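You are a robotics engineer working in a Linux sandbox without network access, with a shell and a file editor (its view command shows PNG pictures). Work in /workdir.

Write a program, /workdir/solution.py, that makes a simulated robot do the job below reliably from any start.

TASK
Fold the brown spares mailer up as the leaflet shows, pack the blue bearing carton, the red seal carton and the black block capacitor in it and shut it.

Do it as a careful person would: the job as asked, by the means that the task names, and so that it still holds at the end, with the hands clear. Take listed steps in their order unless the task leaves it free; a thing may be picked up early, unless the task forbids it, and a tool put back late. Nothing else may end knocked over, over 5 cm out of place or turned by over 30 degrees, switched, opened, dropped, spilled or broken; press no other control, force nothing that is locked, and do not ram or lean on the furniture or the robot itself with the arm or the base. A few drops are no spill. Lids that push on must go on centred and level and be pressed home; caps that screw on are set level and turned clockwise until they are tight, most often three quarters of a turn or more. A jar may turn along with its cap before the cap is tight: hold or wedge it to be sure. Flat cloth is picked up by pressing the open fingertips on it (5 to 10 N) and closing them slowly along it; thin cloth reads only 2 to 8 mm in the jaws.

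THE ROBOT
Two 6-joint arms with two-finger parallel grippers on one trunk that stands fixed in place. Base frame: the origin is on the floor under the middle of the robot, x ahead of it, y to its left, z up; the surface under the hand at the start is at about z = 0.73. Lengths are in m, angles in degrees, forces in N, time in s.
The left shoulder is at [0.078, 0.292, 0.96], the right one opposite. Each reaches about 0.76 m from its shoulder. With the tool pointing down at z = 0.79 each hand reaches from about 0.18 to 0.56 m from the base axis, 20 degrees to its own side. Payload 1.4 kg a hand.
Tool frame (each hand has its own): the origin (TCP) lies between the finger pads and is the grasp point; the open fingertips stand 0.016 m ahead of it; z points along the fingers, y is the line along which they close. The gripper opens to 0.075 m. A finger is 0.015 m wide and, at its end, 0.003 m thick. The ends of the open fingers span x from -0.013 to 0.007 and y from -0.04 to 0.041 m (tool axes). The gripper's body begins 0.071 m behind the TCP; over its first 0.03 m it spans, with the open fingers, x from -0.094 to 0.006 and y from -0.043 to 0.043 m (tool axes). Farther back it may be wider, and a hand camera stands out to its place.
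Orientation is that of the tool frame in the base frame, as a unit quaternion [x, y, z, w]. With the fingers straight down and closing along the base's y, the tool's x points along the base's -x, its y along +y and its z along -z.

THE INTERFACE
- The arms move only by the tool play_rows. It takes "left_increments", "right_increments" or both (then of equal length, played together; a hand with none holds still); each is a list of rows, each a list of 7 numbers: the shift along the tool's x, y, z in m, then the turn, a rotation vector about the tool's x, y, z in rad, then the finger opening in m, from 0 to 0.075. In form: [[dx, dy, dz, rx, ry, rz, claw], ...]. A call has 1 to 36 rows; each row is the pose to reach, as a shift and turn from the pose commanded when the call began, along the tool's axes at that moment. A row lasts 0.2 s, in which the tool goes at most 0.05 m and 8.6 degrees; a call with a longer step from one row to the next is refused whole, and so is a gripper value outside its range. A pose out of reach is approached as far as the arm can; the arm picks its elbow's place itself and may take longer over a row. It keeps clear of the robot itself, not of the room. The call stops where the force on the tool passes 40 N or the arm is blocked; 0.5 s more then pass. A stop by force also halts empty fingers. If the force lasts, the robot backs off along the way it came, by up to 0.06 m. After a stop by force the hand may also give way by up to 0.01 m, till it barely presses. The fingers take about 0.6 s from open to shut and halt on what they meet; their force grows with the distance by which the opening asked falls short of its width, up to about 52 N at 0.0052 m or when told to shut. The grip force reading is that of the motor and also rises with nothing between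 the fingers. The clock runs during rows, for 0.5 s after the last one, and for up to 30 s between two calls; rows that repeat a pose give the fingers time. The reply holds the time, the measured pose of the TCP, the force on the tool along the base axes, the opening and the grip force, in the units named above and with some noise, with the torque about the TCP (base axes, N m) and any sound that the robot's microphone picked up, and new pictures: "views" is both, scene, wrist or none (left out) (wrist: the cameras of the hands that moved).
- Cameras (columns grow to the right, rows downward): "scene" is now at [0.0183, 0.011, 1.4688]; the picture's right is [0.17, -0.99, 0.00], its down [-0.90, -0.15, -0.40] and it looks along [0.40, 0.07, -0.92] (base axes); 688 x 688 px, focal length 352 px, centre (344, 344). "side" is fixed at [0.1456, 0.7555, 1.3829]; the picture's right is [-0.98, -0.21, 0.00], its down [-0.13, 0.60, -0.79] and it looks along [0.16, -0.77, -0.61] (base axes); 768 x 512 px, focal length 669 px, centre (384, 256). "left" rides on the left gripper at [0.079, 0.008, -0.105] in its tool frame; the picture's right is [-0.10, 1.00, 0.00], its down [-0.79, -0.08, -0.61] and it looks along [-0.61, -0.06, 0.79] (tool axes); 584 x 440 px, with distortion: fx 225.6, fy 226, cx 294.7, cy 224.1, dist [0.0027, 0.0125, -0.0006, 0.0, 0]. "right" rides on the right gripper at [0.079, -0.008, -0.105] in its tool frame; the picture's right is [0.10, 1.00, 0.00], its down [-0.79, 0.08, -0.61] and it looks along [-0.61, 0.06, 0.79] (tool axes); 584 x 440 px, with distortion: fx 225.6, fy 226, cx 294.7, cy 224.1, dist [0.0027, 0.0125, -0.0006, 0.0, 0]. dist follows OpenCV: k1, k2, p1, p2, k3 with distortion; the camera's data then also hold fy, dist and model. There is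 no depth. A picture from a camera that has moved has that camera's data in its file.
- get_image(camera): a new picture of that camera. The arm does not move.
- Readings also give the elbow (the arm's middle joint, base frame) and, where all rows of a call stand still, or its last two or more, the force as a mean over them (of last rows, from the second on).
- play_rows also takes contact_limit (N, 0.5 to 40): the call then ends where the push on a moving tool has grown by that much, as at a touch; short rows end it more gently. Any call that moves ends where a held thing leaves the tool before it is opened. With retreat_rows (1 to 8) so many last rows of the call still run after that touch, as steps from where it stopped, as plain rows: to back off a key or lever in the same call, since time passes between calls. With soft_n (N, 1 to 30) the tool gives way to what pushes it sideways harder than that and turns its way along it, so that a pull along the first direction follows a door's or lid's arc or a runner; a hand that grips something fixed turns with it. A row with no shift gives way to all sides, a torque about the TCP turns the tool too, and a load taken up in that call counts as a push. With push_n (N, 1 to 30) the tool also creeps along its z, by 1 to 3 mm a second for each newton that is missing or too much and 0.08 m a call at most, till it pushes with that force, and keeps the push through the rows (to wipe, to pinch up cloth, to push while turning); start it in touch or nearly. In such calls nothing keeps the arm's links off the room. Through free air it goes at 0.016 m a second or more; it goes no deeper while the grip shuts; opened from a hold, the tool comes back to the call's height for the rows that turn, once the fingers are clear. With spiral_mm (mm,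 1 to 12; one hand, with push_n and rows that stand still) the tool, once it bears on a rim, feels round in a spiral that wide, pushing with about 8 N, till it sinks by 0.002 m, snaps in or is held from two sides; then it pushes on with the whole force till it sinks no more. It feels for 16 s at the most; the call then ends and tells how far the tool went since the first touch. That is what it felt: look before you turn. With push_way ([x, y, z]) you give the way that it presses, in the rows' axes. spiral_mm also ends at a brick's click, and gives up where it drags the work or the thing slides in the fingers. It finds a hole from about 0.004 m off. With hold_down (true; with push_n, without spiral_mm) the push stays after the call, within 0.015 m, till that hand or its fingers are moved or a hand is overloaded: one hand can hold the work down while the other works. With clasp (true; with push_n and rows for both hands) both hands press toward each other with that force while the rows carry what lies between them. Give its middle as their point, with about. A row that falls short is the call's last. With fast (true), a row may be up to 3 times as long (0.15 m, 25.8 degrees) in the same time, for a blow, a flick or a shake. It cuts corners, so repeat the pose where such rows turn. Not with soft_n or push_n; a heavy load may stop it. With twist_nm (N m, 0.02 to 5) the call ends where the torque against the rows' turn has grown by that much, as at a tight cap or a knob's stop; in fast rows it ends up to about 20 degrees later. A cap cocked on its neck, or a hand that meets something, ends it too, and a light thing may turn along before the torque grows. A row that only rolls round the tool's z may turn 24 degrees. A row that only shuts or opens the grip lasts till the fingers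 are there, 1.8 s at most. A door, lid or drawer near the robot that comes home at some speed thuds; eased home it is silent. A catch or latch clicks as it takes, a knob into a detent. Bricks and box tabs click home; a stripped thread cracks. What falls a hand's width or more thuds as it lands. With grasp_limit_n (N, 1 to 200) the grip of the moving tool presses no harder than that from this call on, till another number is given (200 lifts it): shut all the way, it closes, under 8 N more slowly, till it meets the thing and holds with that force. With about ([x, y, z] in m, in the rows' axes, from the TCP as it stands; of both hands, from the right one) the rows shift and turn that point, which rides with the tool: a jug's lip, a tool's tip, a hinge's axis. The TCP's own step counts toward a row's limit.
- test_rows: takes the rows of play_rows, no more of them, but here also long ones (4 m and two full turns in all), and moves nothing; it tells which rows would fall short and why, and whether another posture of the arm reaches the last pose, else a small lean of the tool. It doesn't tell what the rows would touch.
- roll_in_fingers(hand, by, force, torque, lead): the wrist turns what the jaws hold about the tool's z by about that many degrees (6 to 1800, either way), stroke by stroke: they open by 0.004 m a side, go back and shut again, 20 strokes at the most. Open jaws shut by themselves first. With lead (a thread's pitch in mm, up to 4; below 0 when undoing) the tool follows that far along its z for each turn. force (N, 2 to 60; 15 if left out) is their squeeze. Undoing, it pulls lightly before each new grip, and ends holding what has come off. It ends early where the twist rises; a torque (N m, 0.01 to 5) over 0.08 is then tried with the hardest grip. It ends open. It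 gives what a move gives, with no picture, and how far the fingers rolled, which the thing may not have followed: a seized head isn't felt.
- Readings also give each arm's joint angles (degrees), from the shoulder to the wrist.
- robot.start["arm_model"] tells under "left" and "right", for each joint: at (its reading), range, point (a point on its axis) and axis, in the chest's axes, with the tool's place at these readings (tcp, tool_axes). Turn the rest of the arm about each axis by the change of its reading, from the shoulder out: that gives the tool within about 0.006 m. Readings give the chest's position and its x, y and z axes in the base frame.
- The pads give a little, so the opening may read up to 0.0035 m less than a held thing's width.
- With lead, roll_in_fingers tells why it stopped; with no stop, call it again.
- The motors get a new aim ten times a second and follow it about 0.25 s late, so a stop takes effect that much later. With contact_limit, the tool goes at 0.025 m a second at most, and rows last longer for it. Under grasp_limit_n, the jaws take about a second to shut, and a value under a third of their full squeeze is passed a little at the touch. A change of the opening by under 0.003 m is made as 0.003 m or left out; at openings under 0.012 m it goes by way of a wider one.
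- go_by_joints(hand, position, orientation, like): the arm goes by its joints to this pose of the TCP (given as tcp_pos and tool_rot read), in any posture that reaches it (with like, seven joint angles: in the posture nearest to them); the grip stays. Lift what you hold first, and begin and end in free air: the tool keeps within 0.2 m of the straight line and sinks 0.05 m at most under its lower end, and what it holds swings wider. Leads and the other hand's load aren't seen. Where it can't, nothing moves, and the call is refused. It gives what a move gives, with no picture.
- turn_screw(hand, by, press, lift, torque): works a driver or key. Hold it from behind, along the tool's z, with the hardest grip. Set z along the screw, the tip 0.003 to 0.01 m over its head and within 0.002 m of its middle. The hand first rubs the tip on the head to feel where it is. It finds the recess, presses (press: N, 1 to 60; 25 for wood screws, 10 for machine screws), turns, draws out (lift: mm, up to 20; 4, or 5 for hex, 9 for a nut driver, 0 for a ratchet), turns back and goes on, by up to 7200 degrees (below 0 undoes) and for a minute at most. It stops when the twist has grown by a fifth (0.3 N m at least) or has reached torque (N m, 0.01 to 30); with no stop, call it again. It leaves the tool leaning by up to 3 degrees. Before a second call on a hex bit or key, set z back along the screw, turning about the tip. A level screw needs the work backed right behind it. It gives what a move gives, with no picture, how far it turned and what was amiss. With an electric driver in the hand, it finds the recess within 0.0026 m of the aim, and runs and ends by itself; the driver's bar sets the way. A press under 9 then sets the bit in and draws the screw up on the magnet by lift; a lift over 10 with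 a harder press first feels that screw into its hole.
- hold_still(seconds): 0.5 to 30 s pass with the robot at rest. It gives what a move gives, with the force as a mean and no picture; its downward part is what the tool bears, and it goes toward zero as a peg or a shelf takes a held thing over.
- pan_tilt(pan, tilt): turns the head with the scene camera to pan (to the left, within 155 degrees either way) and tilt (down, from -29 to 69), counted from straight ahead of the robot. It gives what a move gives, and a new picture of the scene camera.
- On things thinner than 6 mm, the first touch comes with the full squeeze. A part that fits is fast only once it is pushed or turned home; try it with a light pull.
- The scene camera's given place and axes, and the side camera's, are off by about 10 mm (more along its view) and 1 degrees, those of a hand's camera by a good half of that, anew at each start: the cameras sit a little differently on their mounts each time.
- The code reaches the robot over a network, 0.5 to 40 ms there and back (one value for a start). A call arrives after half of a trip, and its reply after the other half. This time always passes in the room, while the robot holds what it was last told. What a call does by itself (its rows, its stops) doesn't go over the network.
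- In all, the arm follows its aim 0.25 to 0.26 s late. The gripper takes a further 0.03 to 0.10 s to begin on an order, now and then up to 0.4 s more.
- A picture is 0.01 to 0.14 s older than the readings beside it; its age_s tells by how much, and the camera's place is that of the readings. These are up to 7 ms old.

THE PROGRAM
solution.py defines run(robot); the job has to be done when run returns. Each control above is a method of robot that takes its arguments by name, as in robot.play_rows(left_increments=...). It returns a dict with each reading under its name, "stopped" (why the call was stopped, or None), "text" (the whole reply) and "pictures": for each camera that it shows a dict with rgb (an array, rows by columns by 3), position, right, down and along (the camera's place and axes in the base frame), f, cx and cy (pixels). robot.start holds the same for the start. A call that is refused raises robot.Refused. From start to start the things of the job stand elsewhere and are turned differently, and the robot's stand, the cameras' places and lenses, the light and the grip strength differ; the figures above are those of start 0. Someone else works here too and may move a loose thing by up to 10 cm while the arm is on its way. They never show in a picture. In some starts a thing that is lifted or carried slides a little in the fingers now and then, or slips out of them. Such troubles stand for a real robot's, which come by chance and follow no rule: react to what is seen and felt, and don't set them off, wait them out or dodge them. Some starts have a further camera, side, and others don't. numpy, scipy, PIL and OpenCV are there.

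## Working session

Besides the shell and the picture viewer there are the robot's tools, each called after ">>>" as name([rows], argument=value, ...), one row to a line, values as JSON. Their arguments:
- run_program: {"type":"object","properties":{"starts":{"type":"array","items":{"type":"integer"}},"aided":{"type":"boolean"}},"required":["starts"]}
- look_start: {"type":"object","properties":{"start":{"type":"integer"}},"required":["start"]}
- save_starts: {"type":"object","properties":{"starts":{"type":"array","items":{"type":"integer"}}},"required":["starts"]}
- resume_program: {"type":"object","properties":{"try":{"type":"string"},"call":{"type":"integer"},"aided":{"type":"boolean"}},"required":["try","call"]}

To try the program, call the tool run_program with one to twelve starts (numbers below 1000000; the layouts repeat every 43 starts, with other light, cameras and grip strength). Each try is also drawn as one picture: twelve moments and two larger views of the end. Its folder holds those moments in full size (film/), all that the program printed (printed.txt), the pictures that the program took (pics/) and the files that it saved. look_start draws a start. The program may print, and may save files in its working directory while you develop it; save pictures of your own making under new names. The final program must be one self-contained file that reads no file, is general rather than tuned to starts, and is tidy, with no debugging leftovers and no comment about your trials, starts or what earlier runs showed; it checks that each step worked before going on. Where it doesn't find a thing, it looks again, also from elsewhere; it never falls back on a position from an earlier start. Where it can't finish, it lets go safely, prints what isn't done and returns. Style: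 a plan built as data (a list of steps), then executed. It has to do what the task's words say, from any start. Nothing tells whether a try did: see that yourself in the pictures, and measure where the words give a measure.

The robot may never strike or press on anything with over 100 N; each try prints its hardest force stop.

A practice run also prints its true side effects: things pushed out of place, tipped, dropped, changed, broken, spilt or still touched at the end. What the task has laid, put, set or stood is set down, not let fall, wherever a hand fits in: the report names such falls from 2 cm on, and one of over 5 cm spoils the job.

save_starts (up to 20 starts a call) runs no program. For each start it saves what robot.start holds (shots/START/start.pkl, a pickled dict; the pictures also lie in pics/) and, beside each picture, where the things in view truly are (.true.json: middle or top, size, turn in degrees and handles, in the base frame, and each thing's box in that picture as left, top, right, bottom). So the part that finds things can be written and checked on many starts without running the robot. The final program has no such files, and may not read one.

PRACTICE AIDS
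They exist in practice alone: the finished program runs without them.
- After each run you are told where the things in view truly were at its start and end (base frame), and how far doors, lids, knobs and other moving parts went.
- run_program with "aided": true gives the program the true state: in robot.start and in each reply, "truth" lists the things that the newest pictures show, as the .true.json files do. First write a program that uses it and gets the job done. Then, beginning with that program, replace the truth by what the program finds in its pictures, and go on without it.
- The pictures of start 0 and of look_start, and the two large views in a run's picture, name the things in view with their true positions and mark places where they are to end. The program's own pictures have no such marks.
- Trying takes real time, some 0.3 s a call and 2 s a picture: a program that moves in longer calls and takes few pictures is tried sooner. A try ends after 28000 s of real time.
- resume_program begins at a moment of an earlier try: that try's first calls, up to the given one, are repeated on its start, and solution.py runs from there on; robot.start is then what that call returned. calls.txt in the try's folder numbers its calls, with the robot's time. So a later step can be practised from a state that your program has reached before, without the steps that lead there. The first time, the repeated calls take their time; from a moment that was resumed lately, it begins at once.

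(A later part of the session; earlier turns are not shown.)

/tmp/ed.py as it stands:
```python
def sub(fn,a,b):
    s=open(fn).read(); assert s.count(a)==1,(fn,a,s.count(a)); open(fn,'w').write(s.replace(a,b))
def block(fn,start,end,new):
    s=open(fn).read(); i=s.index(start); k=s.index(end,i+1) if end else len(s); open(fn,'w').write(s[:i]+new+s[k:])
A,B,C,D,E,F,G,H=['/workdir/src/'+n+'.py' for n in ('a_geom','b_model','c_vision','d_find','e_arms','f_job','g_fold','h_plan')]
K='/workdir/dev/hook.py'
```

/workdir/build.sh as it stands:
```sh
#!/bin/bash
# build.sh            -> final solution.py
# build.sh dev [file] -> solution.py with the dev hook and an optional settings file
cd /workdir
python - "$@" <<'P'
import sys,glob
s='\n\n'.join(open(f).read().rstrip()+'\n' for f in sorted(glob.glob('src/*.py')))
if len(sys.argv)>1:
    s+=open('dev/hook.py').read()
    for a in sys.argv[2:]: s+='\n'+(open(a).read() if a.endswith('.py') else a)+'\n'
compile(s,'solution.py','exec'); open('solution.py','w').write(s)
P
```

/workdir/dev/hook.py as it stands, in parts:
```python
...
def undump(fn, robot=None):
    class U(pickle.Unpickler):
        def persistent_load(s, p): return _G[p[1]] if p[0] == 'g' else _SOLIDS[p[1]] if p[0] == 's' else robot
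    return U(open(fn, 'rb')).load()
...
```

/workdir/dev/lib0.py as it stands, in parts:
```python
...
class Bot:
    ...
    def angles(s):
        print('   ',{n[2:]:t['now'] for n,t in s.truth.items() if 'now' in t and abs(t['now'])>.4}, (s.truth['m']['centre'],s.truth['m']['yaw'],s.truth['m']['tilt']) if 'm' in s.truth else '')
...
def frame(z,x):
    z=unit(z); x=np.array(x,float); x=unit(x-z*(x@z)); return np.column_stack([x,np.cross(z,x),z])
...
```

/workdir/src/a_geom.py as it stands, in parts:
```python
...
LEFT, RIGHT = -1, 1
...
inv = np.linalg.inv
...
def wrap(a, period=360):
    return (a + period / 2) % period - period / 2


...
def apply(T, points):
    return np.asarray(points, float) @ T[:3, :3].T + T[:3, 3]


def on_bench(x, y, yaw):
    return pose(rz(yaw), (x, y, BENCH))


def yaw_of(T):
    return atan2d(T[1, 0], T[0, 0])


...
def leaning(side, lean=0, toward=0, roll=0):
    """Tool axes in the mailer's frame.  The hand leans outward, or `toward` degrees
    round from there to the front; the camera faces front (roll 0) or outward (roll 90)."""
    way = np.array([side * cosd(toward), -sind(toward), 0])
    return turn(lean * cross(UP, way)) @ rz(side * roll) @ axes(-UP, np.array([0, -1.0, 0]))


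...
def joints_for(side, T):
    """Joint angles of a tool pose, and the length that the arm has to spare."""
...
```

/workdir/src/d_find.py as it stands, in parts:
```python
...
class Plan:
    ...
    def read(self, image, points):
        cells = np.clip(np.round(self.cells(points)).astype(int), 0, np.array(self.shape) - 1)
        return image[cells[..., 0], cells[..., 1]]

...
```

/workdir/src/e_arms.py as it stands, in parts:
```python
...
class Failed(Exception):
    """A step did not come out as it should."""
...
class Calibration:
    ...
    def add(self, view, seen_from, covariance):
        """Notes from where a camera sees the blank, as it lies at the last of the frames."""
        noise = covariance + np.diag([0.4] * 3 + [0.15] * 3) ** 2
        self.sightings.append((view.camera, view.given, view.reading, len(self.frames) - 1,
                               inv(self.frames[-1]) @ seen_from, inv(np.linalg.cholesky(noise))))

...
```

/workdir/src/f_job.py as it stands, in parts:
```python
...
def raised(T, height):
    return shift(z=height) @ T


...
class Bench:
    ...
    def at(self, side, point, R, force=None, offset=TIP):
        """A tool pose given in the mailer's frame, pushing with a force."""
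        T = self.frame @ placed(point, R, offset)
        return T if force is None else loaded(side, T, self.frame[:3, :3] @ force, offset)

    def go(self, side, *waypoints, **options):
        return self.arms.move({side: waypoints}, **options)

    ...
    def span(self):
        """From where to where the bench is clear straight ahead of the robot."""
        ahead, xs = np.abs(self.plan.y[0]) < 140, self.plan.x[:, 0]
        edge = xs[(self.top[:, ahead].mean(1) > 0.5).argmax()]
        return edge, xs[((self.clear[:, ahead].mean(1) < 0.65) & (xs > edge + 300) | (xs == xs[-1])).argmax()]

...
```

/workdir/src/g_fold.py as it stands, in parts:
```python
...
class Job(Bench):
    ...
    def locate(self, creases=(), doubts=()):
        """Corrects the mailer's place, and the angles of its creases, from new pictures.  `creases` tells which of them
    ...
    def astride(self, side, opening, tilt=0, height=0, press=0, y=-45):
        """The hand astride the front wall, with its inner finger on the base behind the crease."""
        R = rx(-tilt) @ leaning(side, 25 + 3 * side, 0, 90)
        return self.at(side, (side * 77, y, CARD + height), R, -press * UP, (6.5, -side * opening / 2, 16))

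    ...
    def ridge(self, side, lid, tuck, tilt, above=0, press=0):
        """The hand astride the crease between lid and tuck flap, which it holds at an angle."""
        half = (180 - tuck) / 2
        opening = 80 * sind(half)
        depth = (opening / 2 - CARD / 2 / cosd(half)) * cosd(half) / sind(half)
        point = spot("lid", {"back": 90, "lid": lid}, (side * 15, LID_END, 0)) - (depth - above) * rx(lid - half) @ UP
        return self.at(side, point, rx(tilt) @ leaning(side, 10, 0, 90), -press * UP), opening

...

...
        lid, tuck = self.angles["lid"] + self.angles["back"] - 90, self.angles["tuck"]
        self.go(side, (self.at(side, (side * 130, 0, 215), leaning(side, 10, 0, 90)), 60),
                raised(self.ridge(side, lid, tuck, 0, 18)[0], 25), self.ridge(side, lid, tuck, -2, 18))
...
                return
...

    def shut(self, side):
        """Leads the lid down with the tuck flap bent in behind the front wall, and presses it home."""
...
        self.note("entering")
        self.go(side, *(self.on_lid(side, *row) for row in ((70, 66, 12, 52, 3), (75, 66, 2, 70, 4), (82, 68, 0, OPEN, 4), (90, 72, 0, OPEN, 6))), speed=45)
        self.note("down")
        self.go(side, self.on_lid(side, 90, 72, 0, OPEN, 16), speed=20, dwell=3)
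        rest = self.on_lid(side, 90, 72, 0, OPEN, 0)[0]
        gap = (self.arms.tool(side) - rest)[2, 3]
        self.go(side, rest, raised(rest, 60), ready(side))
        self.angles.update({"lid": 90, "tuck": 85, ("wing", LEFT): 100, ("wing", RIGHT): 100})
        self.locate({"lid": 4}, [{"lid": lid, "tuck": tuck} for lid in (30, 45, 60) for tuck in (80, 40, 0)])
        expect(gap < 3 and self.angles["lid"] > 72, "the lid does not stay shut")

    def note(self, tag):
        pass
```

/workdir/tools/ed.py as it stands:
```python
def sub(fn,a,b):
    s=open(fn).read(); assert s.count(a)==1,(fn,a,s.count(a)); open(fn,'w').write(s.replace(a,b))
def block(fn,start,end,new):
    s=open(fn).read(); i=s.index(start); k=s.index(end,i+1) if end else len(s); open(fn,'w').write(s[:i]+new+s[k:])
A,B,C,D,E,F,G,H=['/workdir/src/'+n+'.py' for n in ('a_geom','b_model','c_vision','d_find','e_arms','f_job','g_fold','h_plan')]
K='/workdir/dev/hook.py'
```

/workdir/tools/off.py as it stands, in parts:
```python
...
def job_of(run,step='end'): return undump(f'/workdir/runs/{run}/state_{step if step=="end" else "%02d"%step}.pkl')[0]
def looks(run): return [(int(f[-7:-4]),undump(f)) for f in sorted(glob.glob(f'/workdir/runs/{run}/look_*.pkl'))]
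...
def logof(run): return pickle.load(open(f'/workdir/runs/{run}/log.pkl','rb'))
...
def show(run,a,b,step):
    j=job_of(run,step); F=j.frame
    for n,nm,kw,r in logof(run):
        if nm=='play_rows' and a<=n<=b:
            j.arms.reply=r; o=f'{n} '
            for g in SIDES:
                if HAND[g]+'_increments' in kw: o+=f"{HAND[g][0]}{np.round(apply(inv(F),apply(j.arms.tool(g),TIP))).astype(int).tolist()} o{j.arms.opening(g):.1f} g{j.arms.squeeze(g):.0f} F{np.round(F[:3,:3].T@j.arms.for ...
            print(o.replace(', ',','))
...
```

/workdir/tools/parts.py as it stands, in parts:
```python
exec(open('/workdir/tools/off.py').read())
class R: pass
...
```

>>> resume_program(try="088_start20", call=215, aided=true)

```text
start 20: the program ran to its end; ended at 336 s after 28 calls; force stops 1, the hardest at 40 N; side effects: pk mailer left front ear is still touched; pk mailer left back ear is still touched; picture: runs/089_start20/film.png
truly, at the start (base frame, m): brown spares mailer middle [0.278, 0.091, 0.731], turned -99.0 degrees; blue bearing carton middle [0.234, 0.34, 0.738], turned 145.0 degrees; brown spares mailer inside top [0.282, 0.091, 0.733], turned -99.0 degrees; red seal carton middle [0.424, 0.275, 0.74], turned 75.0 degrees; black block capacitor middle [0.4, -0.139, 0.739], turned 51.0 degrees; brown spares mailer right outer wall middle [0.258, -0.032, 0.731], turned to -0.0 degrees (shut 90.0, open 0.0); brown spares mailer left wall top middle [0.304, 0.249, 0.731], turned to -0.0 degrees (shut 90.0, open 0.0); brown spares mailer left inner wall middle [0.31, 0.282, 0.731], turned to -0.0 degrees (shut 90.0, open 0.0); brown spares mailer right wall top middle [0.252, -0.067, 0.731], turned to -0.0 degrees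 (shut 90.0, open 0.0); brown spares mailer left outer wall middle [0.299, 0.215, 0.731], turned to -0.0 degrees (shut 90.0, open 0.0); brown spares mailer right back ear middle [0.34, -0.033, 0.731], turned to 0.0 degrees (shut 90.0, open 0.0); brown spares mailer right inner wall middle [0.246, -0.1, 0.731], turned to -0.0 degrees (shut 90.0, open 0.0); brown spares mailer left front ear middle [0.216, 0.216, 0.731], turned to -0.0 degrees (shut 90.0, open 0.0); brown spares mailer right front ear middle [0.179, -0.006, 0.731], turned to -0.0 degrees (shut 90.0, open 0.0); brown spares mailer left back ear middle [0.377, 0.189, 0.731], turned to 0.0 degrees (shut 90.0, open 0.0); brown spares mailer back wall middle [0.36, 0.078, 0.731], turned to -0.0 degrees (shut 90.0, open 0.0)
truly, at the end (base frame, m): brown spares mailer middle [0.379, 0.004, 0.732], turned -86.0 degrees; blue bearing carton middle [0.472, 0.375, 0.738], turned 146.0 degrees; brown spares mailer inside top [0.383, 0.005, 0.733], turned -86.0 degrees; red seal carton middle [0.502, 0.265, 0.74], turned 84.0 degrees; black block capacitor middle [0.51, -0.198, 0.739], turned 104.0 degrees; brown spares mailer left front ear middle [0.344, 0.092, 0.763], turned to 89.2 degrees (shut 90.0, open 0.0); brown spares mailer left back ear middle [0.404, 0.096, 0.764], turned to 89.4 degrees (shut 90.0, open 0.0); brown spares mailer left outer wall middle [0.371, 0.129, 0.732], turned to 0.2 degrees (shut 90.0, open 0.0); brown spares mailer left wall top middle [0.369, 0.164, 0.733], turned to -0.1 degrees (shut 90.0, open 0.0); brown spares mailer front wall middle [0.327, 0.001, 0.763], turned to 88.4 degrees (shut 90.0, open 0.0); brown spares mailer left inner wall middle [0.367, 0.198, 0.733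], turned to 0.1 degrees (shut 90.0, open 0.0); brown spares mailer back wall middle [0.432, 0.008, 0.764], turned to 86.5 degrees (shut 90.0, open 0.0); brown spares mailer left lid wing middle [0.432, 0.112, 0.845], turned to -1.2 degrees (shut 90.0, open 0.0); brown spares mailer lid middle [0.438, 0.008, 0.845], turned to -0.8 degrees (shut 90.0, open 0.0); brown spares mailer right front ear middle [0.355, -0.089, 0.762], turned to 85.9 degrees (shut 90.0, open 0.0); brown spares mailer right back ear middle [0.415, -0.085, 0.763], turned to 86.8 degrees (shut 90.0, open 0.0)
truly, parts that move: brown spares mailer right outer wall turns from 90 (shut) to 0 (open) degrees: -0 at the start, -0 to 1 on the way, 0.1 at the end; brown spares mailer left wall top turns from 90 (shut) to 0 (open) degrees: -0 at the start, -0.1 to -0 on the way, -0.1 at the end; brown spares mailer left inner wall turns from 90 (shut) to 0 (open) degrees: -0 at the start, -0 to 0.1 on the way, 0.1 at the end; brown spares mailer right wall top turns from 90 (shut) to 0 (open) degrees: -0 at the start, -0.1 to -0 on the way, -0.1 at the end; brown spares mailer left outer wall turns from 90 (shut) to 0 (open) degrees: -0 at the start, -4.8 to 0.8 on the way, 0.2 at the end; brown spares mailer right back ear turns from 90 (shut) to 0 (open) degrees: 0 at the start, 0 to 170.5 on the way, 86.8 at the end; brown spares mailer right inner wall turns from 90 (shut) to 0 (open) degrees: -0 at the start, -0 to 0.1 on the way, 0.1 at the end; brown spares mailer left front ear turns from 90 (shut) to 0 (open) degrees: -0 at the start, -0 to 172 on the way, 89.2 at the end
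resume 088_start20/state_15.pkl 15
   [219] erect: back91 beL91  l2.2[-1,-3,8] r2.2[0,0,22]
   [227] astride: back68 beL85  l44.0[0,0,0] r2.2[0,-1,22]
   [231] dragged: back86 beL91  l3.0[-1,-1,9] r2.2[0,0,22]
   [234] hard:  l2.2[-1,2,0] r2.2[1,-1,23]
15 [215] join the left ears: 368,-6,-88/379,5,-86 back87/86 feR93/86 oR7/0
```

>>> resume_program(try="088_start18", call=233, aided=true)

```text
start 18: the program ran to its end; ended at 342 s after 27 calls; force stops 0; side effects: pk mailer left front ear is still touched; pk mailer left back ear is still touched; picture: runs/090_start18/film.png
truly, at the start (base frame, m): brown spares mailer middle [0.427, 0.117, 0.731], turned -97.0 degrees; blue bearing carton middle [0.721, 0.392, 0.738], turned -114.0 degrees; brown spares mailer inside top [0.431, 0.116, 0.733], turned -97.0 degrees; red seal carton middle [0.4, 0.484, 0.74], turned 81.0 degrees; black block capacitor middle [0.441, -0.261, 0.739], turned -56.0 degrees; brown spares mailer right front ear middle [0.333, 0.014, 0.731], turned to -0.0 degrees (shut 90.0, open 0.0); brown spares mailer right wall top middle [0.409, -0.042, 0.731], turned to -0.0 degrees (shut 90.0, open 0.0); brown spares mailer right inner wall middle [0.405, -0.076, 0.731], turned to -0.0 degrees (shut 90.0, open 0.0); brown spares mailer right outer wall middle [0.413, -0.007, 0.731], turned to -0.0 degrees (shut 90.0, open 0.0); brown spares mailer front wall middle [0.345, 0.126, 0.731], turned to -0.0 degrees (shut 90.0, open 0.0); brown spares mailer left front ear middle [0.359, 0.238, 0.731], turned to -0.0 degrees (shut 90.0, open 0.0); brown spares mailer right back ear middle [0.495, -0.004, 0.731], turned to 0.0 degrees (shut 90.0, open 0.0); brown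 spares mailer left outer wall middle [0.441, 0.241, 0.731], turned to -0.0 degrees (shut 90.0, open 0.0); brown spares mailer left wall top middle [0.445, 0.276, 0.731], turned to -0.0 degrees (shut 90.0, open 0.0); brown spares mailer left inner wall middle [0.449, 0.309, 0.731], turned to -0.0 degrees (shut 90.0, open 0.0); brown spares mailer back wall middle [0.51, 0.107, 0.731], turned to -0.0 degrees (shut 90.0, open 0.0)
truly, at the end (base frame, m): brown spares mailer middle [0.385, 0.001, 0.732], turned -89.0 degrees; blue bearing carton middle [0.586, 0.384, 0.738], turned -81.0 degrees; brown spares mailer inside top [0.389, 0.001, 0.733], turned -89.0 degrees; black block capacitor middle [0.516, -0.258, 0.739], turned -85.0 degrees; brown spares mailer left front ear middle [0.354, 0.09, 0.762], turned to 89.8 degrees (shut 90.0, open 0.0); brown spares mailer left back ear middle [0.414, 0.091, 0.763], turned to 90.0 degrees (shut 90.0, open 0.0); brown spares mailer left outer wall middle [0.383, 0.126, 0.732], turned to 0.2 degrees (shut 90.0, open 0.0); brown spares mailer left wall top middle [0.383, 0.161, 0.732], turned to -0.0 degrees (shut 90.0, open 0.0); brown spares mailer front wall middle [0.333, 0.0, 0.763], turned to 88.7 degrees (shut 90.0, open 0.0); brown spares mailer left inner wall middle [0.382, 0.195, 0.732], turned to -0.0 degrees (shut 90.0, open 0.0); brown spares mailer back wall middle [0.438, 0.002, 0.763], turned to 87.2 degrees (shut 90.0, open 0.0); brown spares mailer left lid wing middle [0.442, 0.107, 0.844], turned to -1.3 degrees (shut 90.0, open 0.0); brown spares mailer lid middle [0.443, 0.002, 0.844], turned to -1.0 degrees (shut 90.0, open 0.0); brown spares mailer right front ear middle [0.357, -0.09, 0.762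], turned to 87.6 degrees (shut 90.0, open 0.0); brown spares mailer right back ear middle [0.417, -0.09, 0.763], turned to 86.1 degrees (shut 90.0, open 0.0); brown spares mailer tuck flap middle [0.448, 0.002, 0.922], turned to 0.0 degrees (shut 90.0, open 0.0)
truly, parts that move: brown spares mailer right front ear turns from 90 (shut) to 0 (open) degrees: -0 at the start, -0 to 172 on the way, 87.6 at the end; brown spares mailer right wall top turns from 90 (shut) to 0 (open) degrees: -0 at the start, -0.1 to -0 on the way, -0.1 at the end; brown spares mailer right inner wall turns from 90 (shut) to 0 (open) degrees: -0 at the start, -0 to 0.1 on the way, 0.1 at the end; brown spares mailer right outer wall turns from 90 (shut) to 0 (open) degrees: -0 at the start, -0 to 0.3 on the way, 0.2 at the end; brown spares mailer front wall turns from 90 (shut) to 0 (open) degrees: -0 at the start, -26.1 to 90.5 on the way, 88.7 at the end; brown spares mailer left front ear turns from 90 (shut) to 0 (open) degrees: -0 at the start, -0 to 172 on the way, 89.8 at the end; brown spares mailer right back ear turns from 90 (shut) to 0 (open) degrees: 0 at the start, 0 to 170.6 on the way, 86.1 at the end; brown spares mailer left outer wall turns from 90 (shut) to 0 (open) degrees: -0 at the start, -5.2 to 0.3 on the way, 0.2 at the end
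resume 088_start18/state_15.pkl 15
   [237] erect: back90 beL90  l2.1[0,3,1] r2.1[0,-1,24]
   [244] astride: back68 beL86  l44.1[-1,0,0] r2.1[1,0,22]
   [248] dragged: back87 beL90  l2.8[-1,0,8] r2.1[0,0,22]
   [251] hard:  l2.1[-1,1,0] r2.1[2,-1,23]
15 [233] join the left ears: 374,-8,-91/387,3,-88 back88/87
```

```bash
cd /workdir; cat > /tmp/e.py <<'E'
exec(open('/workdir/tools/ed.py').read())
block(G,'''    def shut(self, side):''','''        self.note("entering")''','''    def bend_tuck(self, side):
        """Bends the tuck flap in between the fingers till its edge will clear the front wall.  Returns how much
        farther than foreseen they had to shut."""
        lid, tuck = self.angles["lid"] + self.angles["back"] - 90, self.angles["tuck"]
        self.go(side, (self.at(side, (side * 130, 0, 215), leaning(side, 10, 0, 90)), 60),
                raised(self.ridge(side, lid, tuck, 0, 18)[0], 25), self.ridge(side, lid, tuck, -2, 18))
        self.go(side, *(self.ridge(side, *row, press=2) for row in ((35, tuck + 4, -3), (43, 100, 4), (46, 118, 12))), speed=50)
        opening = self.arms.opening(side)
        for squeeze in (0, 3.5, 7, 10.5):
            self.go(side, opening - squeeze)
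            self.angles.update({"lid": 48, "tuck": 114})
            self.locate({"lid": 6, "tuck": 10})
            self.note(self.angles["tuck"])
            if self.angles["tuck"] > 112:
                return
        raise Failed("the tuck flap does not bend in")

    def shut(self, side):
        """Leads the lid down with the tuck flap bent in behind the front wall, and presses it home."""
        self.bend_tuck(side)
        self.go(side, *(self.ridge(side, lid, 118, tilt, press=3)[0] for lid, tilt in ((52, 16), (58, 22), (66, 28))), speed=50)
''')
sub(G,'''"""Bends the tuck flap in between the fingers till its edge will clear the front wall.  Returns how much
        farther than foreseen they had to shut."""''','''"""Bends the tuck flap in between the fingers till its edge will clear the front wall."""''')
E
python /tmp/e.py; grep -n "def bend_tuck" src/g_fold.py; ./build.sh dev "NOTES=lambda i: i in (15,28)" "VERBOSE=lambda i: i in (15,16,17,21,27,28)" "NOTECAMS=('scene','left')"; cat runs/088_start8/printed.txt | cut -c1-220 | head -40
cat > /tmp/a.py <<'E'
exec(open('/workdir/tools/off.py').read())
j,n=undump(f'/workdir/runs/088_start8/state_07.pkl'); print(n, j.frame[:2,3], yaw_of(j.frame), j.span())
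E
python /tmp/a.py
```

```text
463:    def bend_tuck(self, side):
   [109] gripped 2.6:  r67.4[2,-2,16]
   [113] 9: front14  r66.7[-1,-2,10]
   [122] gripped -0.2:  l66.7[1,-2,13] r66.5[-1,-2,11]
   [123] REACH right row 1 (row 1: the arm can't take that pose from this posture; short by 0.0 m and 5.0 degrees)
   [129] 28: front37  l58.0[-1,-1,16] r75.0[-1,-1,3]
   [135] STOP stopped in row 6 (right hand): the force on the tool passed its limit at 43 N (the readings are from
7 [97-138] FAIL 369,7,-93/379,12,-92 front2/37 :: raise the front wall: stopped in row 6 (right hand): the force on the tool passed its limit at 43 N (the readings are from after the stop); the commanded pose is now the 
   [171] gripped 2.5:  r60.5[2,-4,27]
   [181] gripped 3.0:  r58.7[2,-4,27]
   [191] gripped 3.2:  r58.4[2,-4,26]
7 [160-197] FAIL 371,6,-94/388,16,-92 :: raise the front wall: the fingers missed the front wall's edge
6 [203-302] FAIL 378,4,-94/385,11,-92 :: square the blank: the blank does not stay where it is dragged
   [409] gripped 2.1: front20  r56.6[3,-4,26]
   [420] gripped 2.5: front19  r57.7[3,-5,26]
   [430] gripped 3.6: front18  r58.2[1,-5,25]
7 [398-436] FAIL 373,4,-94/388,13,-93 :: raise the front wall: the fingers missed the front wall's edge
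6 [442-541] FAIL 377,4,-95/384,10,-93 :: square the blank: the blank does not stay where it is dragged
   [636] gripped 2.9:  r61.2[0,-3,20]
   [647] gripped 2.4:  r63.0[3,-4,25]
   [657] gripped 3.1:  r58.4[1,-5,23]
   [658] REACH right row 1 (row 1: the arm can't take that pose from this posture; short by 0.0 m and 8.0 degrees)
7 [625-663] FAIL 372,4,-94/387,12,-94 :: raise the front wall: the fingers missed the front wall's edge
UNDONE ['raise the front wall']
97 [369.8   7.1] -93.2728176843791 (285, 745)
```

>>> resume_program(try="088_start2", call=599, aided=true)

```text
start 2: the program ran to its end; ended at 894 s after 133 calls; force stops 0; side effects: none; picture: runs/091_start2/film.png
truly, at the start (base frame, m): brown spares mailer middle [0.403, 0.047, 0.731], turned 176.0 degrees; blue bearing carton middle [0.493, 0.26, 0.738], turned -147.0 degrees; brown spares mailer inside top [0.402, 0.043, 0.733], turned 176.0 degrees; red seal carton middle [0.365, 0.289, 0.74], turned -107.0 degrees; black block capacitor middle [0.39, -0.307, 0.739], turned 144.0 degrees; brown spares mailer right back ear middle [0.284, -0.026, 0.731], turned to 0.0 degrees (shut 90.0, open 0.0); brown spares mailer right lid wing middle [0.286, -0.109, 0.731], turned to 0.0 degrees (shut 90.0, open 0.0); brown spares mailer right outer wall middle [0.278, 0.056, 0.731], turned to -0.0 degrees (shut 90.0, open 0.0); brown spares mailer right wall top middle [0.243, 0.059, 0.731], turned to -0.0 degrees (shut 90.0, open 0.0); brown spares mailer right inner wall middle [0.209, 0.061, 0.731], turned to -0.0 degrees (shut 90.0, open 0.0); brown spares mailer front wall middle [0.409, 0.13, 0.731], turned to 0.0 degrees (shut 90.0, open 0.0); brown spares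 mailer right front ear middle [0.296, 0.137, 0.731], turned to -0.0 degrees (shut 90.0, open 0.0); brown spares mailer back wall middle [0.397, -0.036, 0.731], turned to -0.0 degrees (shut 90.0, open 0.0); brown spares mailer lid middle [0.391, -0.117, 0.731], turned to -0.0 degrees (shut 90.0, open 0.0); brown spares mailer left front ear middle [0.521, 0.12, 0.731], turned to -0.0 degrees (shut 90.0, open 0.0); brown spares mailer tuck flap middle [0.385, -0.194, 0.731], turned to -0.0 degrees (shut 90.0, open 0.0)
truly, at the end (base frame, m): brown spares mailer middle [0.398, 0.005, 0.731], turned -91.0 degrees; blue bearing carton middle [0.392, 0.05, 0.741], turned 178.0 degrees; brown spares mailer inside top [0.402, 0.005, 0.733], turned -91.0 degrees; red seal carton middle [0.392, -0.001, 0.743], turned 0.0 degrees; black block capacitor middle [0.394, -0.051, 0.742], turned 180.0 degrees; brown spares mailer left wall top middle [0.4, 0.095, 0.795], turned to 79.5 degrees (shut 90.0, open 0.0); brown spares mailer left lid wing middle [0.397, 0.081, 0.807], turned to 103.3 degrees (shut 90.0, open 0.0); brown spares mailer left front ear middle [0.371, 0.095, 0.761], turned to 89.5 degrees (shut 90.0, open 0.0); brown spares mailer left outer wall middle [0.4, 0.098, 0.763], turned to 89.7 degrees (shut 90.0, open 0.0); brown spares mailer left inner wall middle [0.4, 0.091, 0.765], turned to 99.8 degrees (shut 90.0, open 0.0); brown spares mailer right wall top middle [0.396, -0.086, 0.795], turned to 82.4 degrees (shut 90.0, open 0.0); brown spares mailer right lid wing middle [0.393, -0.074, 0.807], turned to 98.5 degrees (shut 90.0, open 0.0); brown spares mailer tuck flap middle [0.348, 0.006, 0.837], turned to 77.4 degrees (shut 90.0, open 0.0); brown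 spares mailer left back ear middle [0.428, 0.094, 0.761], turned to 89.5 degrees (shut 90.0, open 0.0); brown spares mailer right outer wall middle [0.396, -0.089, 0.763], turned to 89.6 degrees (shut 90.0, open 0.0); brown spares mailer right inner wall middle [0.396, -0.082, 0.765], turned to 96.9 degrees (shut 90.0, open 0.0)
truly, parts that move: brown spares mailer right back ear turns from 90 (shut) to 0 (open) degrees: 0 at the start, 0 to 169.6 on the way, 89.5 at the end; brown spares mailer right lid wing turns from 90 (shut) to 0 (open) degrees: 0 at the start, -1.2 to 172 on the way, 98.5 at the end; brown spares mailer right outer wall turns from 90 (shut) to 0 (open) degrees: -0 at the start, -0.2 to 90.4 on the way, 89.6 at the end; brown spares mailer right wall top turns from 90 (shut) to 0 (open) degrees: -0 at the start, -0.1 to 98.6 on the way, 82.4 at the end; brown spares mailer right inner wall turns from 90 (shut) to 0 (open) degrees: -0 at the start, -0 to 110.1 on the way, 96.9 at the end; brown spares mailer front wall turns from 90 (shut) to 0 (open) degrees: 0 at the start, -26.6 to 91.2 on the way, 90.7 at the end; brown spares mailer right front ear turns from 90 (shut) to 0 (open) degrees: -0 at the start, -0 to 171.3 on the way, 89.5 at the end; brown spares mailer back wall turns from 90 (shut) to 0 (open) degrees: -0 at the start, -0 to 138.8 on the way, 91.2 at the end
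resume 088_start2/state_28.pkl 28
   [601] STOP stopped in row 9 (left hand): the held thing left the tool; the commanded pose is now the measured o
   [608] 106.33321232847352:  l39.5[-1,-1,2] r45.3[0,1,0]
   [614] 114.2791377876359:  l36.6[-1,-1,3] r45.3[0,1,0]
   [615] STOP stopped in row 4 (left hand): the held thing left the tool; the commanded pose is now the measured o
   [618] entering: lid73  l35.8[0,-1,3] r45.3[-1,0,0]
   [621] down: lid80 tuck98  l74.9[0,-1,18] r45.3[0,0,0]
28 [599-629] FAIL 383,6,-90/370,-2,-92 lid44 tL87/79 oR96/90 :: shut the lid: the lid does not stay shut
   [641] 89.0591096448266:  l41.6[0,0,0] r45.3[0,0,0]
   [647] 119.56353611464975:  l37.6[1,1,1] r45.3[0,-1,0]
   [650] entering: front91 lid76 tuck87  l38.1[1,-1,4] r45.3[1,-1,0]
   [653] down: lid80 tuck79  l75.0[-2,-2,20] r45.3[0,0,0]
28 [633-661] FAIL 388,10,-89/376,2,-91 lid46 tL87/79 oR97/90 :: shut the lid: the lid does not stay shut
   [673] 86.44123056449156:  l41.4[-2,-1,1] r45.3[0,0,-1]
   [679] 122.99003033066316:  l37.4[-1,-1,0] r45.3[-1,0,0]
   [682] entering: lid76  l37.9[1,-1,5] r45.3[0,-1,0]
   [685] down: lid86 tuck54  l75.0[1,1,12] r45.3[0,0,0]
28 [665-693] FAIL 399,12,-88/387,3,-90 lid53 tL86/80 oR99/90 :: shut the lid: the lid does not stay shut
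   [705] 88.40120307196295:  l41.1[1,0,0] r45.3[0,0,0]
   [711] 115.02206731187283:  l37.1[1,0,1] r45.3[1,0,1]
   [714] entering: lid78  l37.3[1,-1,3] r45.3[0,0,0]
   [717] down: tuck78  l74.9[0,-1,20] r45.3[1,0,0]
28 [697-725] FAIL 409,14,-89/398,5,-91 lid51 tL86/80 oR97/90 :: shut the lid: the lid does not stay shut
UNDONE ['shut the lid']
```

```bash
cd /workdir; sed -n '/^class Part/,$p' src/d_find.py | tail -22; ls runs/091_start2/pics | head -60 | grep png | tr '\n' ' '; cat > /tmp/a.py <<'E'
exec(open('/workdir/tools/off.py').read())
for run in ('088_start2','085_start0','085_start29','085_start12'):
  seen=set()
  for k,L in looks(run):
    T=L['truth']; m=T.get('m')
    if not m: continue
    F=on_bench(m['centre'][0]*1e3,m['centre'][1]*1e3,m['yaw'])
    o=''
    for n,t in T.items():
        if not n.startswith('m'):
            p=apply(inv(F),np.array(t['centre'])*1e3)
            if abs(p[0])<90 and abs(p[1])<60: o+=f" {n[:4]} {np.round(p).astype(int).tolist()} y{wrap(t['yaw']-m['yaw'],180):.0f} t{t.get('tilt')}"; size=t['size']
    if o and o not in seen and L['step'][:4] in ('pack','hold','crea','shut'): print(run,k,L['step'][:14],o); seen.add(o)
E
python /tmp/a.py | awk '{c[$1]++; if (c[$1]<9) print}'
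```

```text
        """The score and pose of the part, where the views have their say on each other's best guesses."""
        guesses = [self.find(view)[1] for view in views]
        checks = [[self.find_near(view, guess, 14, 2) for view in views] for guess in guesses]
        return max(max(checks, key=lambda check: sum(max(score, 0) ** 2 for score, _ in check)), key=lambda pair: pair[0])


def greyness(red, blue):
    return rise(-np.hypot(red - 0.15, blue + 0.17), -0.17, -0.09)


def blueness(red, blue):
    return np.maximum(rise(-blue, 0.25, 0.38), 0.3 * greyness(red, blue))


def redness(red, blue):
    return np.maximum(rise(red, 0.25, 0.4) * rise(0.1 * red - blue, 0, 0.1), 0.3 * greyness(red, blue))


BLUE = Part("blue bearing carton", LEFT, (44, 44, 17), -44, 7, blueness)
RED = Part("red seal carton", LEFT, (38, 38, 20), 6, 0, redness)
BLACK = Part("black block capacitor", RIGHT, (32, 48, 19), 50, -7, greyness)
PARTS = (BLUE, RED, BLACK)
651_right.png 657_scene.png 658_left.png 659_right.png 660_scene.png 661_left.png 663_scene.png 664_left.png 665_right.png 666_scene.png 667_left.png 670_scene.png 671_left.png 673_scene.png 674_left.png 677_scene.png 678_left.png 679_right.png 680_scene.png 681_left.png 682_right.png 690_scene.png 691_left.png 692_right.png 693_scene.png 694_left.png 696_scene.png 697_left.png 698_right.png 699_scene.png 088_start2 515 pack the black  blue [-44, 0, 11] y-90 t0
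088_start2 530 pack the red s  blue [-44, 0, 11] y-90 t0 blac [50, 3, 12] y-90 t0
088_start2 544 hold the lid  blue [-48, 1, 11] y88 t0 red  [3, -1, 13] y-90 t0 blac [51, 3, 12] y-90 t0
088_start2 550 hold the lid  blue [-47, 0, 12] y89 t0 red  [3, -1, 13] y-90 t0 blac [51, 4, 13] y-89 t0
088_start2 599 crease the lid  blue [-47, -3, 11] y89 t0 red  [4, -5, 13] y-89 t0 blac [52, 0, 12] y-90 t0
088_start2 610 shut the lid  blue [-46, -1, 11] y88 t0 red  [4, -3, 13] y-90 t0 blac [52, 1, 12] y-90 t0
088_start2 627 shut the lid  blue [-45, -2, 11] y88 t0 red  [5, -3, 13] y-89 t0 blac [53, 0, 12] y-89 t0
088_start2 644 shut the lid  blue [-46, -2, 11] y87 t0 red  [5, -4, 13] y-90 t0 blac [53, -1, 12] y-89 t0
085_start0 360 pack the blue   blue [-46, 1, 11] y-90 t0
085_start0 377 pack the black  blue [-46, 1, 11] y-90 t0 blac [52, 11, 12] y-89 t0
085_start0 394 pack the red s  blue [-46, 1, 11] y-90 t0 red  [7, 2, 13] y88 t0 blac [52, 11, 12] y-89 t0
085_start0 404 hold the lid  blue [-46, -2, 12] y-89 t0 red  [7, 1, 13] y89 t0 blac [52, 11, 13] y-89 t0
085_start0 447 crease the lid  blue [-46, -4, 11] y-89 t0 red  [7, 0, 13] y89 t0 blac [52, 9, 12] y-90 t0
085_start0 457 shut the lid  blue [-45, -3, 11] y-89 t0 red  [8, 0, 13] y88 t0 blac [53, 9, 12] y-90 t0
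085_start29 301 pack the blue   blue [-43, -1, 11] y-1 t0
085_start29 319 pack the black  blue [-44, -1, 11] y-1 t0 blac [53, -2, 12] y89 t0
085_start29 336 pack the red s  blue [-44, -1, 11] y-1 t0 red  [4, 5, 13] y-1 t0 blac [53, -2, 12] y89 t0
085_start29 346 hold the lid  blue [-44, -2, 12] y-1 t0 red  [5, 4, 13] y-1 t0 blac [54, -3, 12] y-90 t0
085_start29 393 crease the lid  blue [-43, -7, 11] y0 t0 red  [6, 0, 13] y-1 t0 blac [55, -10, 12] y89 t0
085_start29 403 shut the lid  blue [-43, -8, 11] y0 t0 red  [6, 0, 13] y-1 t0 blac [55, -10, 12] y89 t0
085_start12 336 pack the blue   blue [-44, 4, 11] y-90 t0
085_start12 353 pack the black  blue [-44, 4, 11] y-90 t0 blac [51, 4, 12] y-90 t0
085_start12 370 pack the red s  blue [-44, 4, 11] y-90 t0 red  [6, 5, 13] y0 t0 blac [51, 4, 12] y-90 t0
085_start12 380 hold the lid  blue [-45, 3, 13] y-89 t0 red  [6, 5, 14] y0 t0 blac [51, 5, 13] y89 t0
085_start12 427 crease the lid  blue [-47, -6, 11] y-89 t0 red  [4, -4, 13] y0 t0 blac [50, -4, 12] y89 t0
085_start12 437 shut the lid  blue [-47, -4, 11] y-90 t0 red  [4, -3, 13] y0 t0 blac [51, -4, 12] y89 t0
085_start12 456 shut the lid  blue [-49, -21, 11] y-82 t0 red  [4, -5, 13] y0 t0 blac [51, -7, 12] y89 t0
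085_start12 475 shut the lid  blue [-44, -21, 11] y-82 t0 red  [4, -7, 13] y1 t0 blac [50, -16, 12] y-90 t0
```

```bash
cd /workdir; sed -n '/^class Part/,/def footprint/p' src/d_find.py; cat > /tmp/a.py <<'E'
exec(open('/workdir/tools/off.py').read())
show('088_start8',98,135,7)
j=job_of('088_start8',7)
for n,nm,kw,r in logof('088_start8'):
    if n in (108,112,122,123,124,125,134,135): print(n, r.get('right_joint angles'), [k for k in r if 'reach' in k], len(kw.get('right_increments',[])))
for x,y,yaw in ((369.8,7,-93.3),(365,0,-90),(385,0,-90),(410,0,-90),(365,-10,-86),(410,10,-94)):
    j.frame=on_bench(x,y,yaw)
    print(x,y,yaw,[np.round(joints_for(s,j.astride(s,66,t,2,p))[0][3:]).astype(int).tolist() for s,t,p in ((RIGHT,-2.6,18),(RIGHT,9,18),(RIGHT,28,18),(LEFT,2,18),(LEFT,28,18))])
E
python /tmp/a.py
```

```text
class Part:
    """One of the things to pack: its size (it is held across the first), and its place in the box."""

    def __init__(self, name, side, size, slot, lean, likeness):
        self.name, self.side, self.size, self.slot, self.lean, self.likeness = name, side, size, slot, lean, likeness
        self.solid = Solid(block((-size[0] / 2, size[0] / 2), (-size[1] / 2, size[1] / 2), (0, size[2])))
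        self.period = 90 if size[0] == size[1] else 180

    def footprint(self, frame):
98 l[-72,-83,75] o75.0 g0 F[-1,0,0] r[72,-82,78] o75.0 g0 F[1,0,1] 
102 r[70,-83,7] o75.0 g0 F[0,0,1] 
103 r[71,-84,9] o75.0 g0 F[0,0,-1] 
104 r[71,-84,8] o75.0 g0 F[0,2,1] 
105 r[72,-84,7] o75.0 g0 F[1,0,3] 
106 r[72,-84,7] o75.0 g0 F[1,-1,6] 
107 r[75,-86,5] o74.7 g0 F[-1,-3,17] 
108 r[74,-83,5] o67.4 g12 F[2,-2,16] 
110 r[74,-83,8] o67.2 g10 F[0,-1,13] 
111 r[74,-83,10] o66.9 g8 F[0,-3,13] 
112 r[75,-81,12] o66.7 g7 F[-1,-2,10] 
114 l[-73,-84,11] o75.0 g0 F[-1,0,0] 
115 l[-71,-82,12] o75.0 g0 F[0,0,0] 
116 l[-70,-82,10] o75.0 g0 F[-1,-1,-1] 
117 l[-70,-82,9] o75.0 g0 F[-1,0,-2] 
118 l[-69,-82,7] o75.0 g0 F[0,-1,1] 
119 l[-70,-81,7] o75.0 g0 F[-2,-2,6] 
120 l[-73,-81,5] o74.7 g0 F[1,-1,13] 
121 l[-73,-80,5] o66.7 g6 F[1,-2,13] 
123 r[73,-86,15] o74.7 g0 F[2,-3,6] 
124 r[75,-88,14] o74.7 g0 F[-1,-1,9] 
125 r[75,-88,9] o75.0 g0 F[-1,-3,4] 
126 l[-72,-78,11] o64.2 g10 F[0,-2,17] 
127 l[-72,-76,15] o63.7 g7 F[0,-2,17] 
128 l[-73,-74,19] o58.0 g20 F[-1,-1,16] 
130 r[76,-87,7] o74.5 g0 F[3,-5,18] 
131 r[75,-86,9] o75.0 g0 F[0,-3,4] 
132 r[75,-81,9] o75.0 g0 F[0,-1,0] 
133 r[75,-81,9] o75.0 g0 F[0,-1,3] 
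134 r[75,-82,8] o74.7 g0 F[2,-3,7] 
135 r[76,-82,6] o74.5 g0 F[6,-6,20] 
108 [44.4, 24.6, 0.0, 137.0, -6.9, 73.2, -44.9] [] 1
112 [38.9, 28.5, 0.0, 126.6, 9.0, 63.4, -47.3] [] 2
122 None [] 0
123 [38.8, 28.3, 0.0, 126.3, 10.3, 61.8, -47.4] ['right hand out of reach, approached as far as the arm can'] 1
124 [38.0, 26.8, 0.0, 130.7, 4.5, 60.2, -48.9] [] 1
125 [41.6, 23.8, 0.0, 138.2, -7.2, 67.1, -46.6] [] 2
134 [42.3, 24.8, 0.0, 135.1, -3.8, 69.7, -45.3] [] 1
135 [41.9, 24.3, 0.0, 138.1, -8.5, 69.0, -46.5] [] 6
369.8 7 -93.3 [[2, 72, -40], [15, 66, -44], [37, 56, -52], [16, 71, -52], [48, 61, -63]]
365 0 -90 [[3, 71, -46], [17, 65, -49], [40, 57, -57], [14, 72, -46], [44, 60, -57]]
385 0 -90 [[6, 70, -48], [20, 64, -51], [43, 57, -59], [16, 72, -48], [48, 60, -59]]
410 0 -90 [[9, 69, -51], [24, 64, -54], [48, 57, -61], [20, 71, -51], [53, 61, -61]]
365 -10 -86 [[6, 69, -53], [21, 64, -57], [44, 58, -64], [12, 74, -39], [40, 60, -50]]
410 10 -94 [[7, 71, -44], [20, 65, -47], [43, 57, -54], [22, 70, -58], [56, 62, -67]]
```

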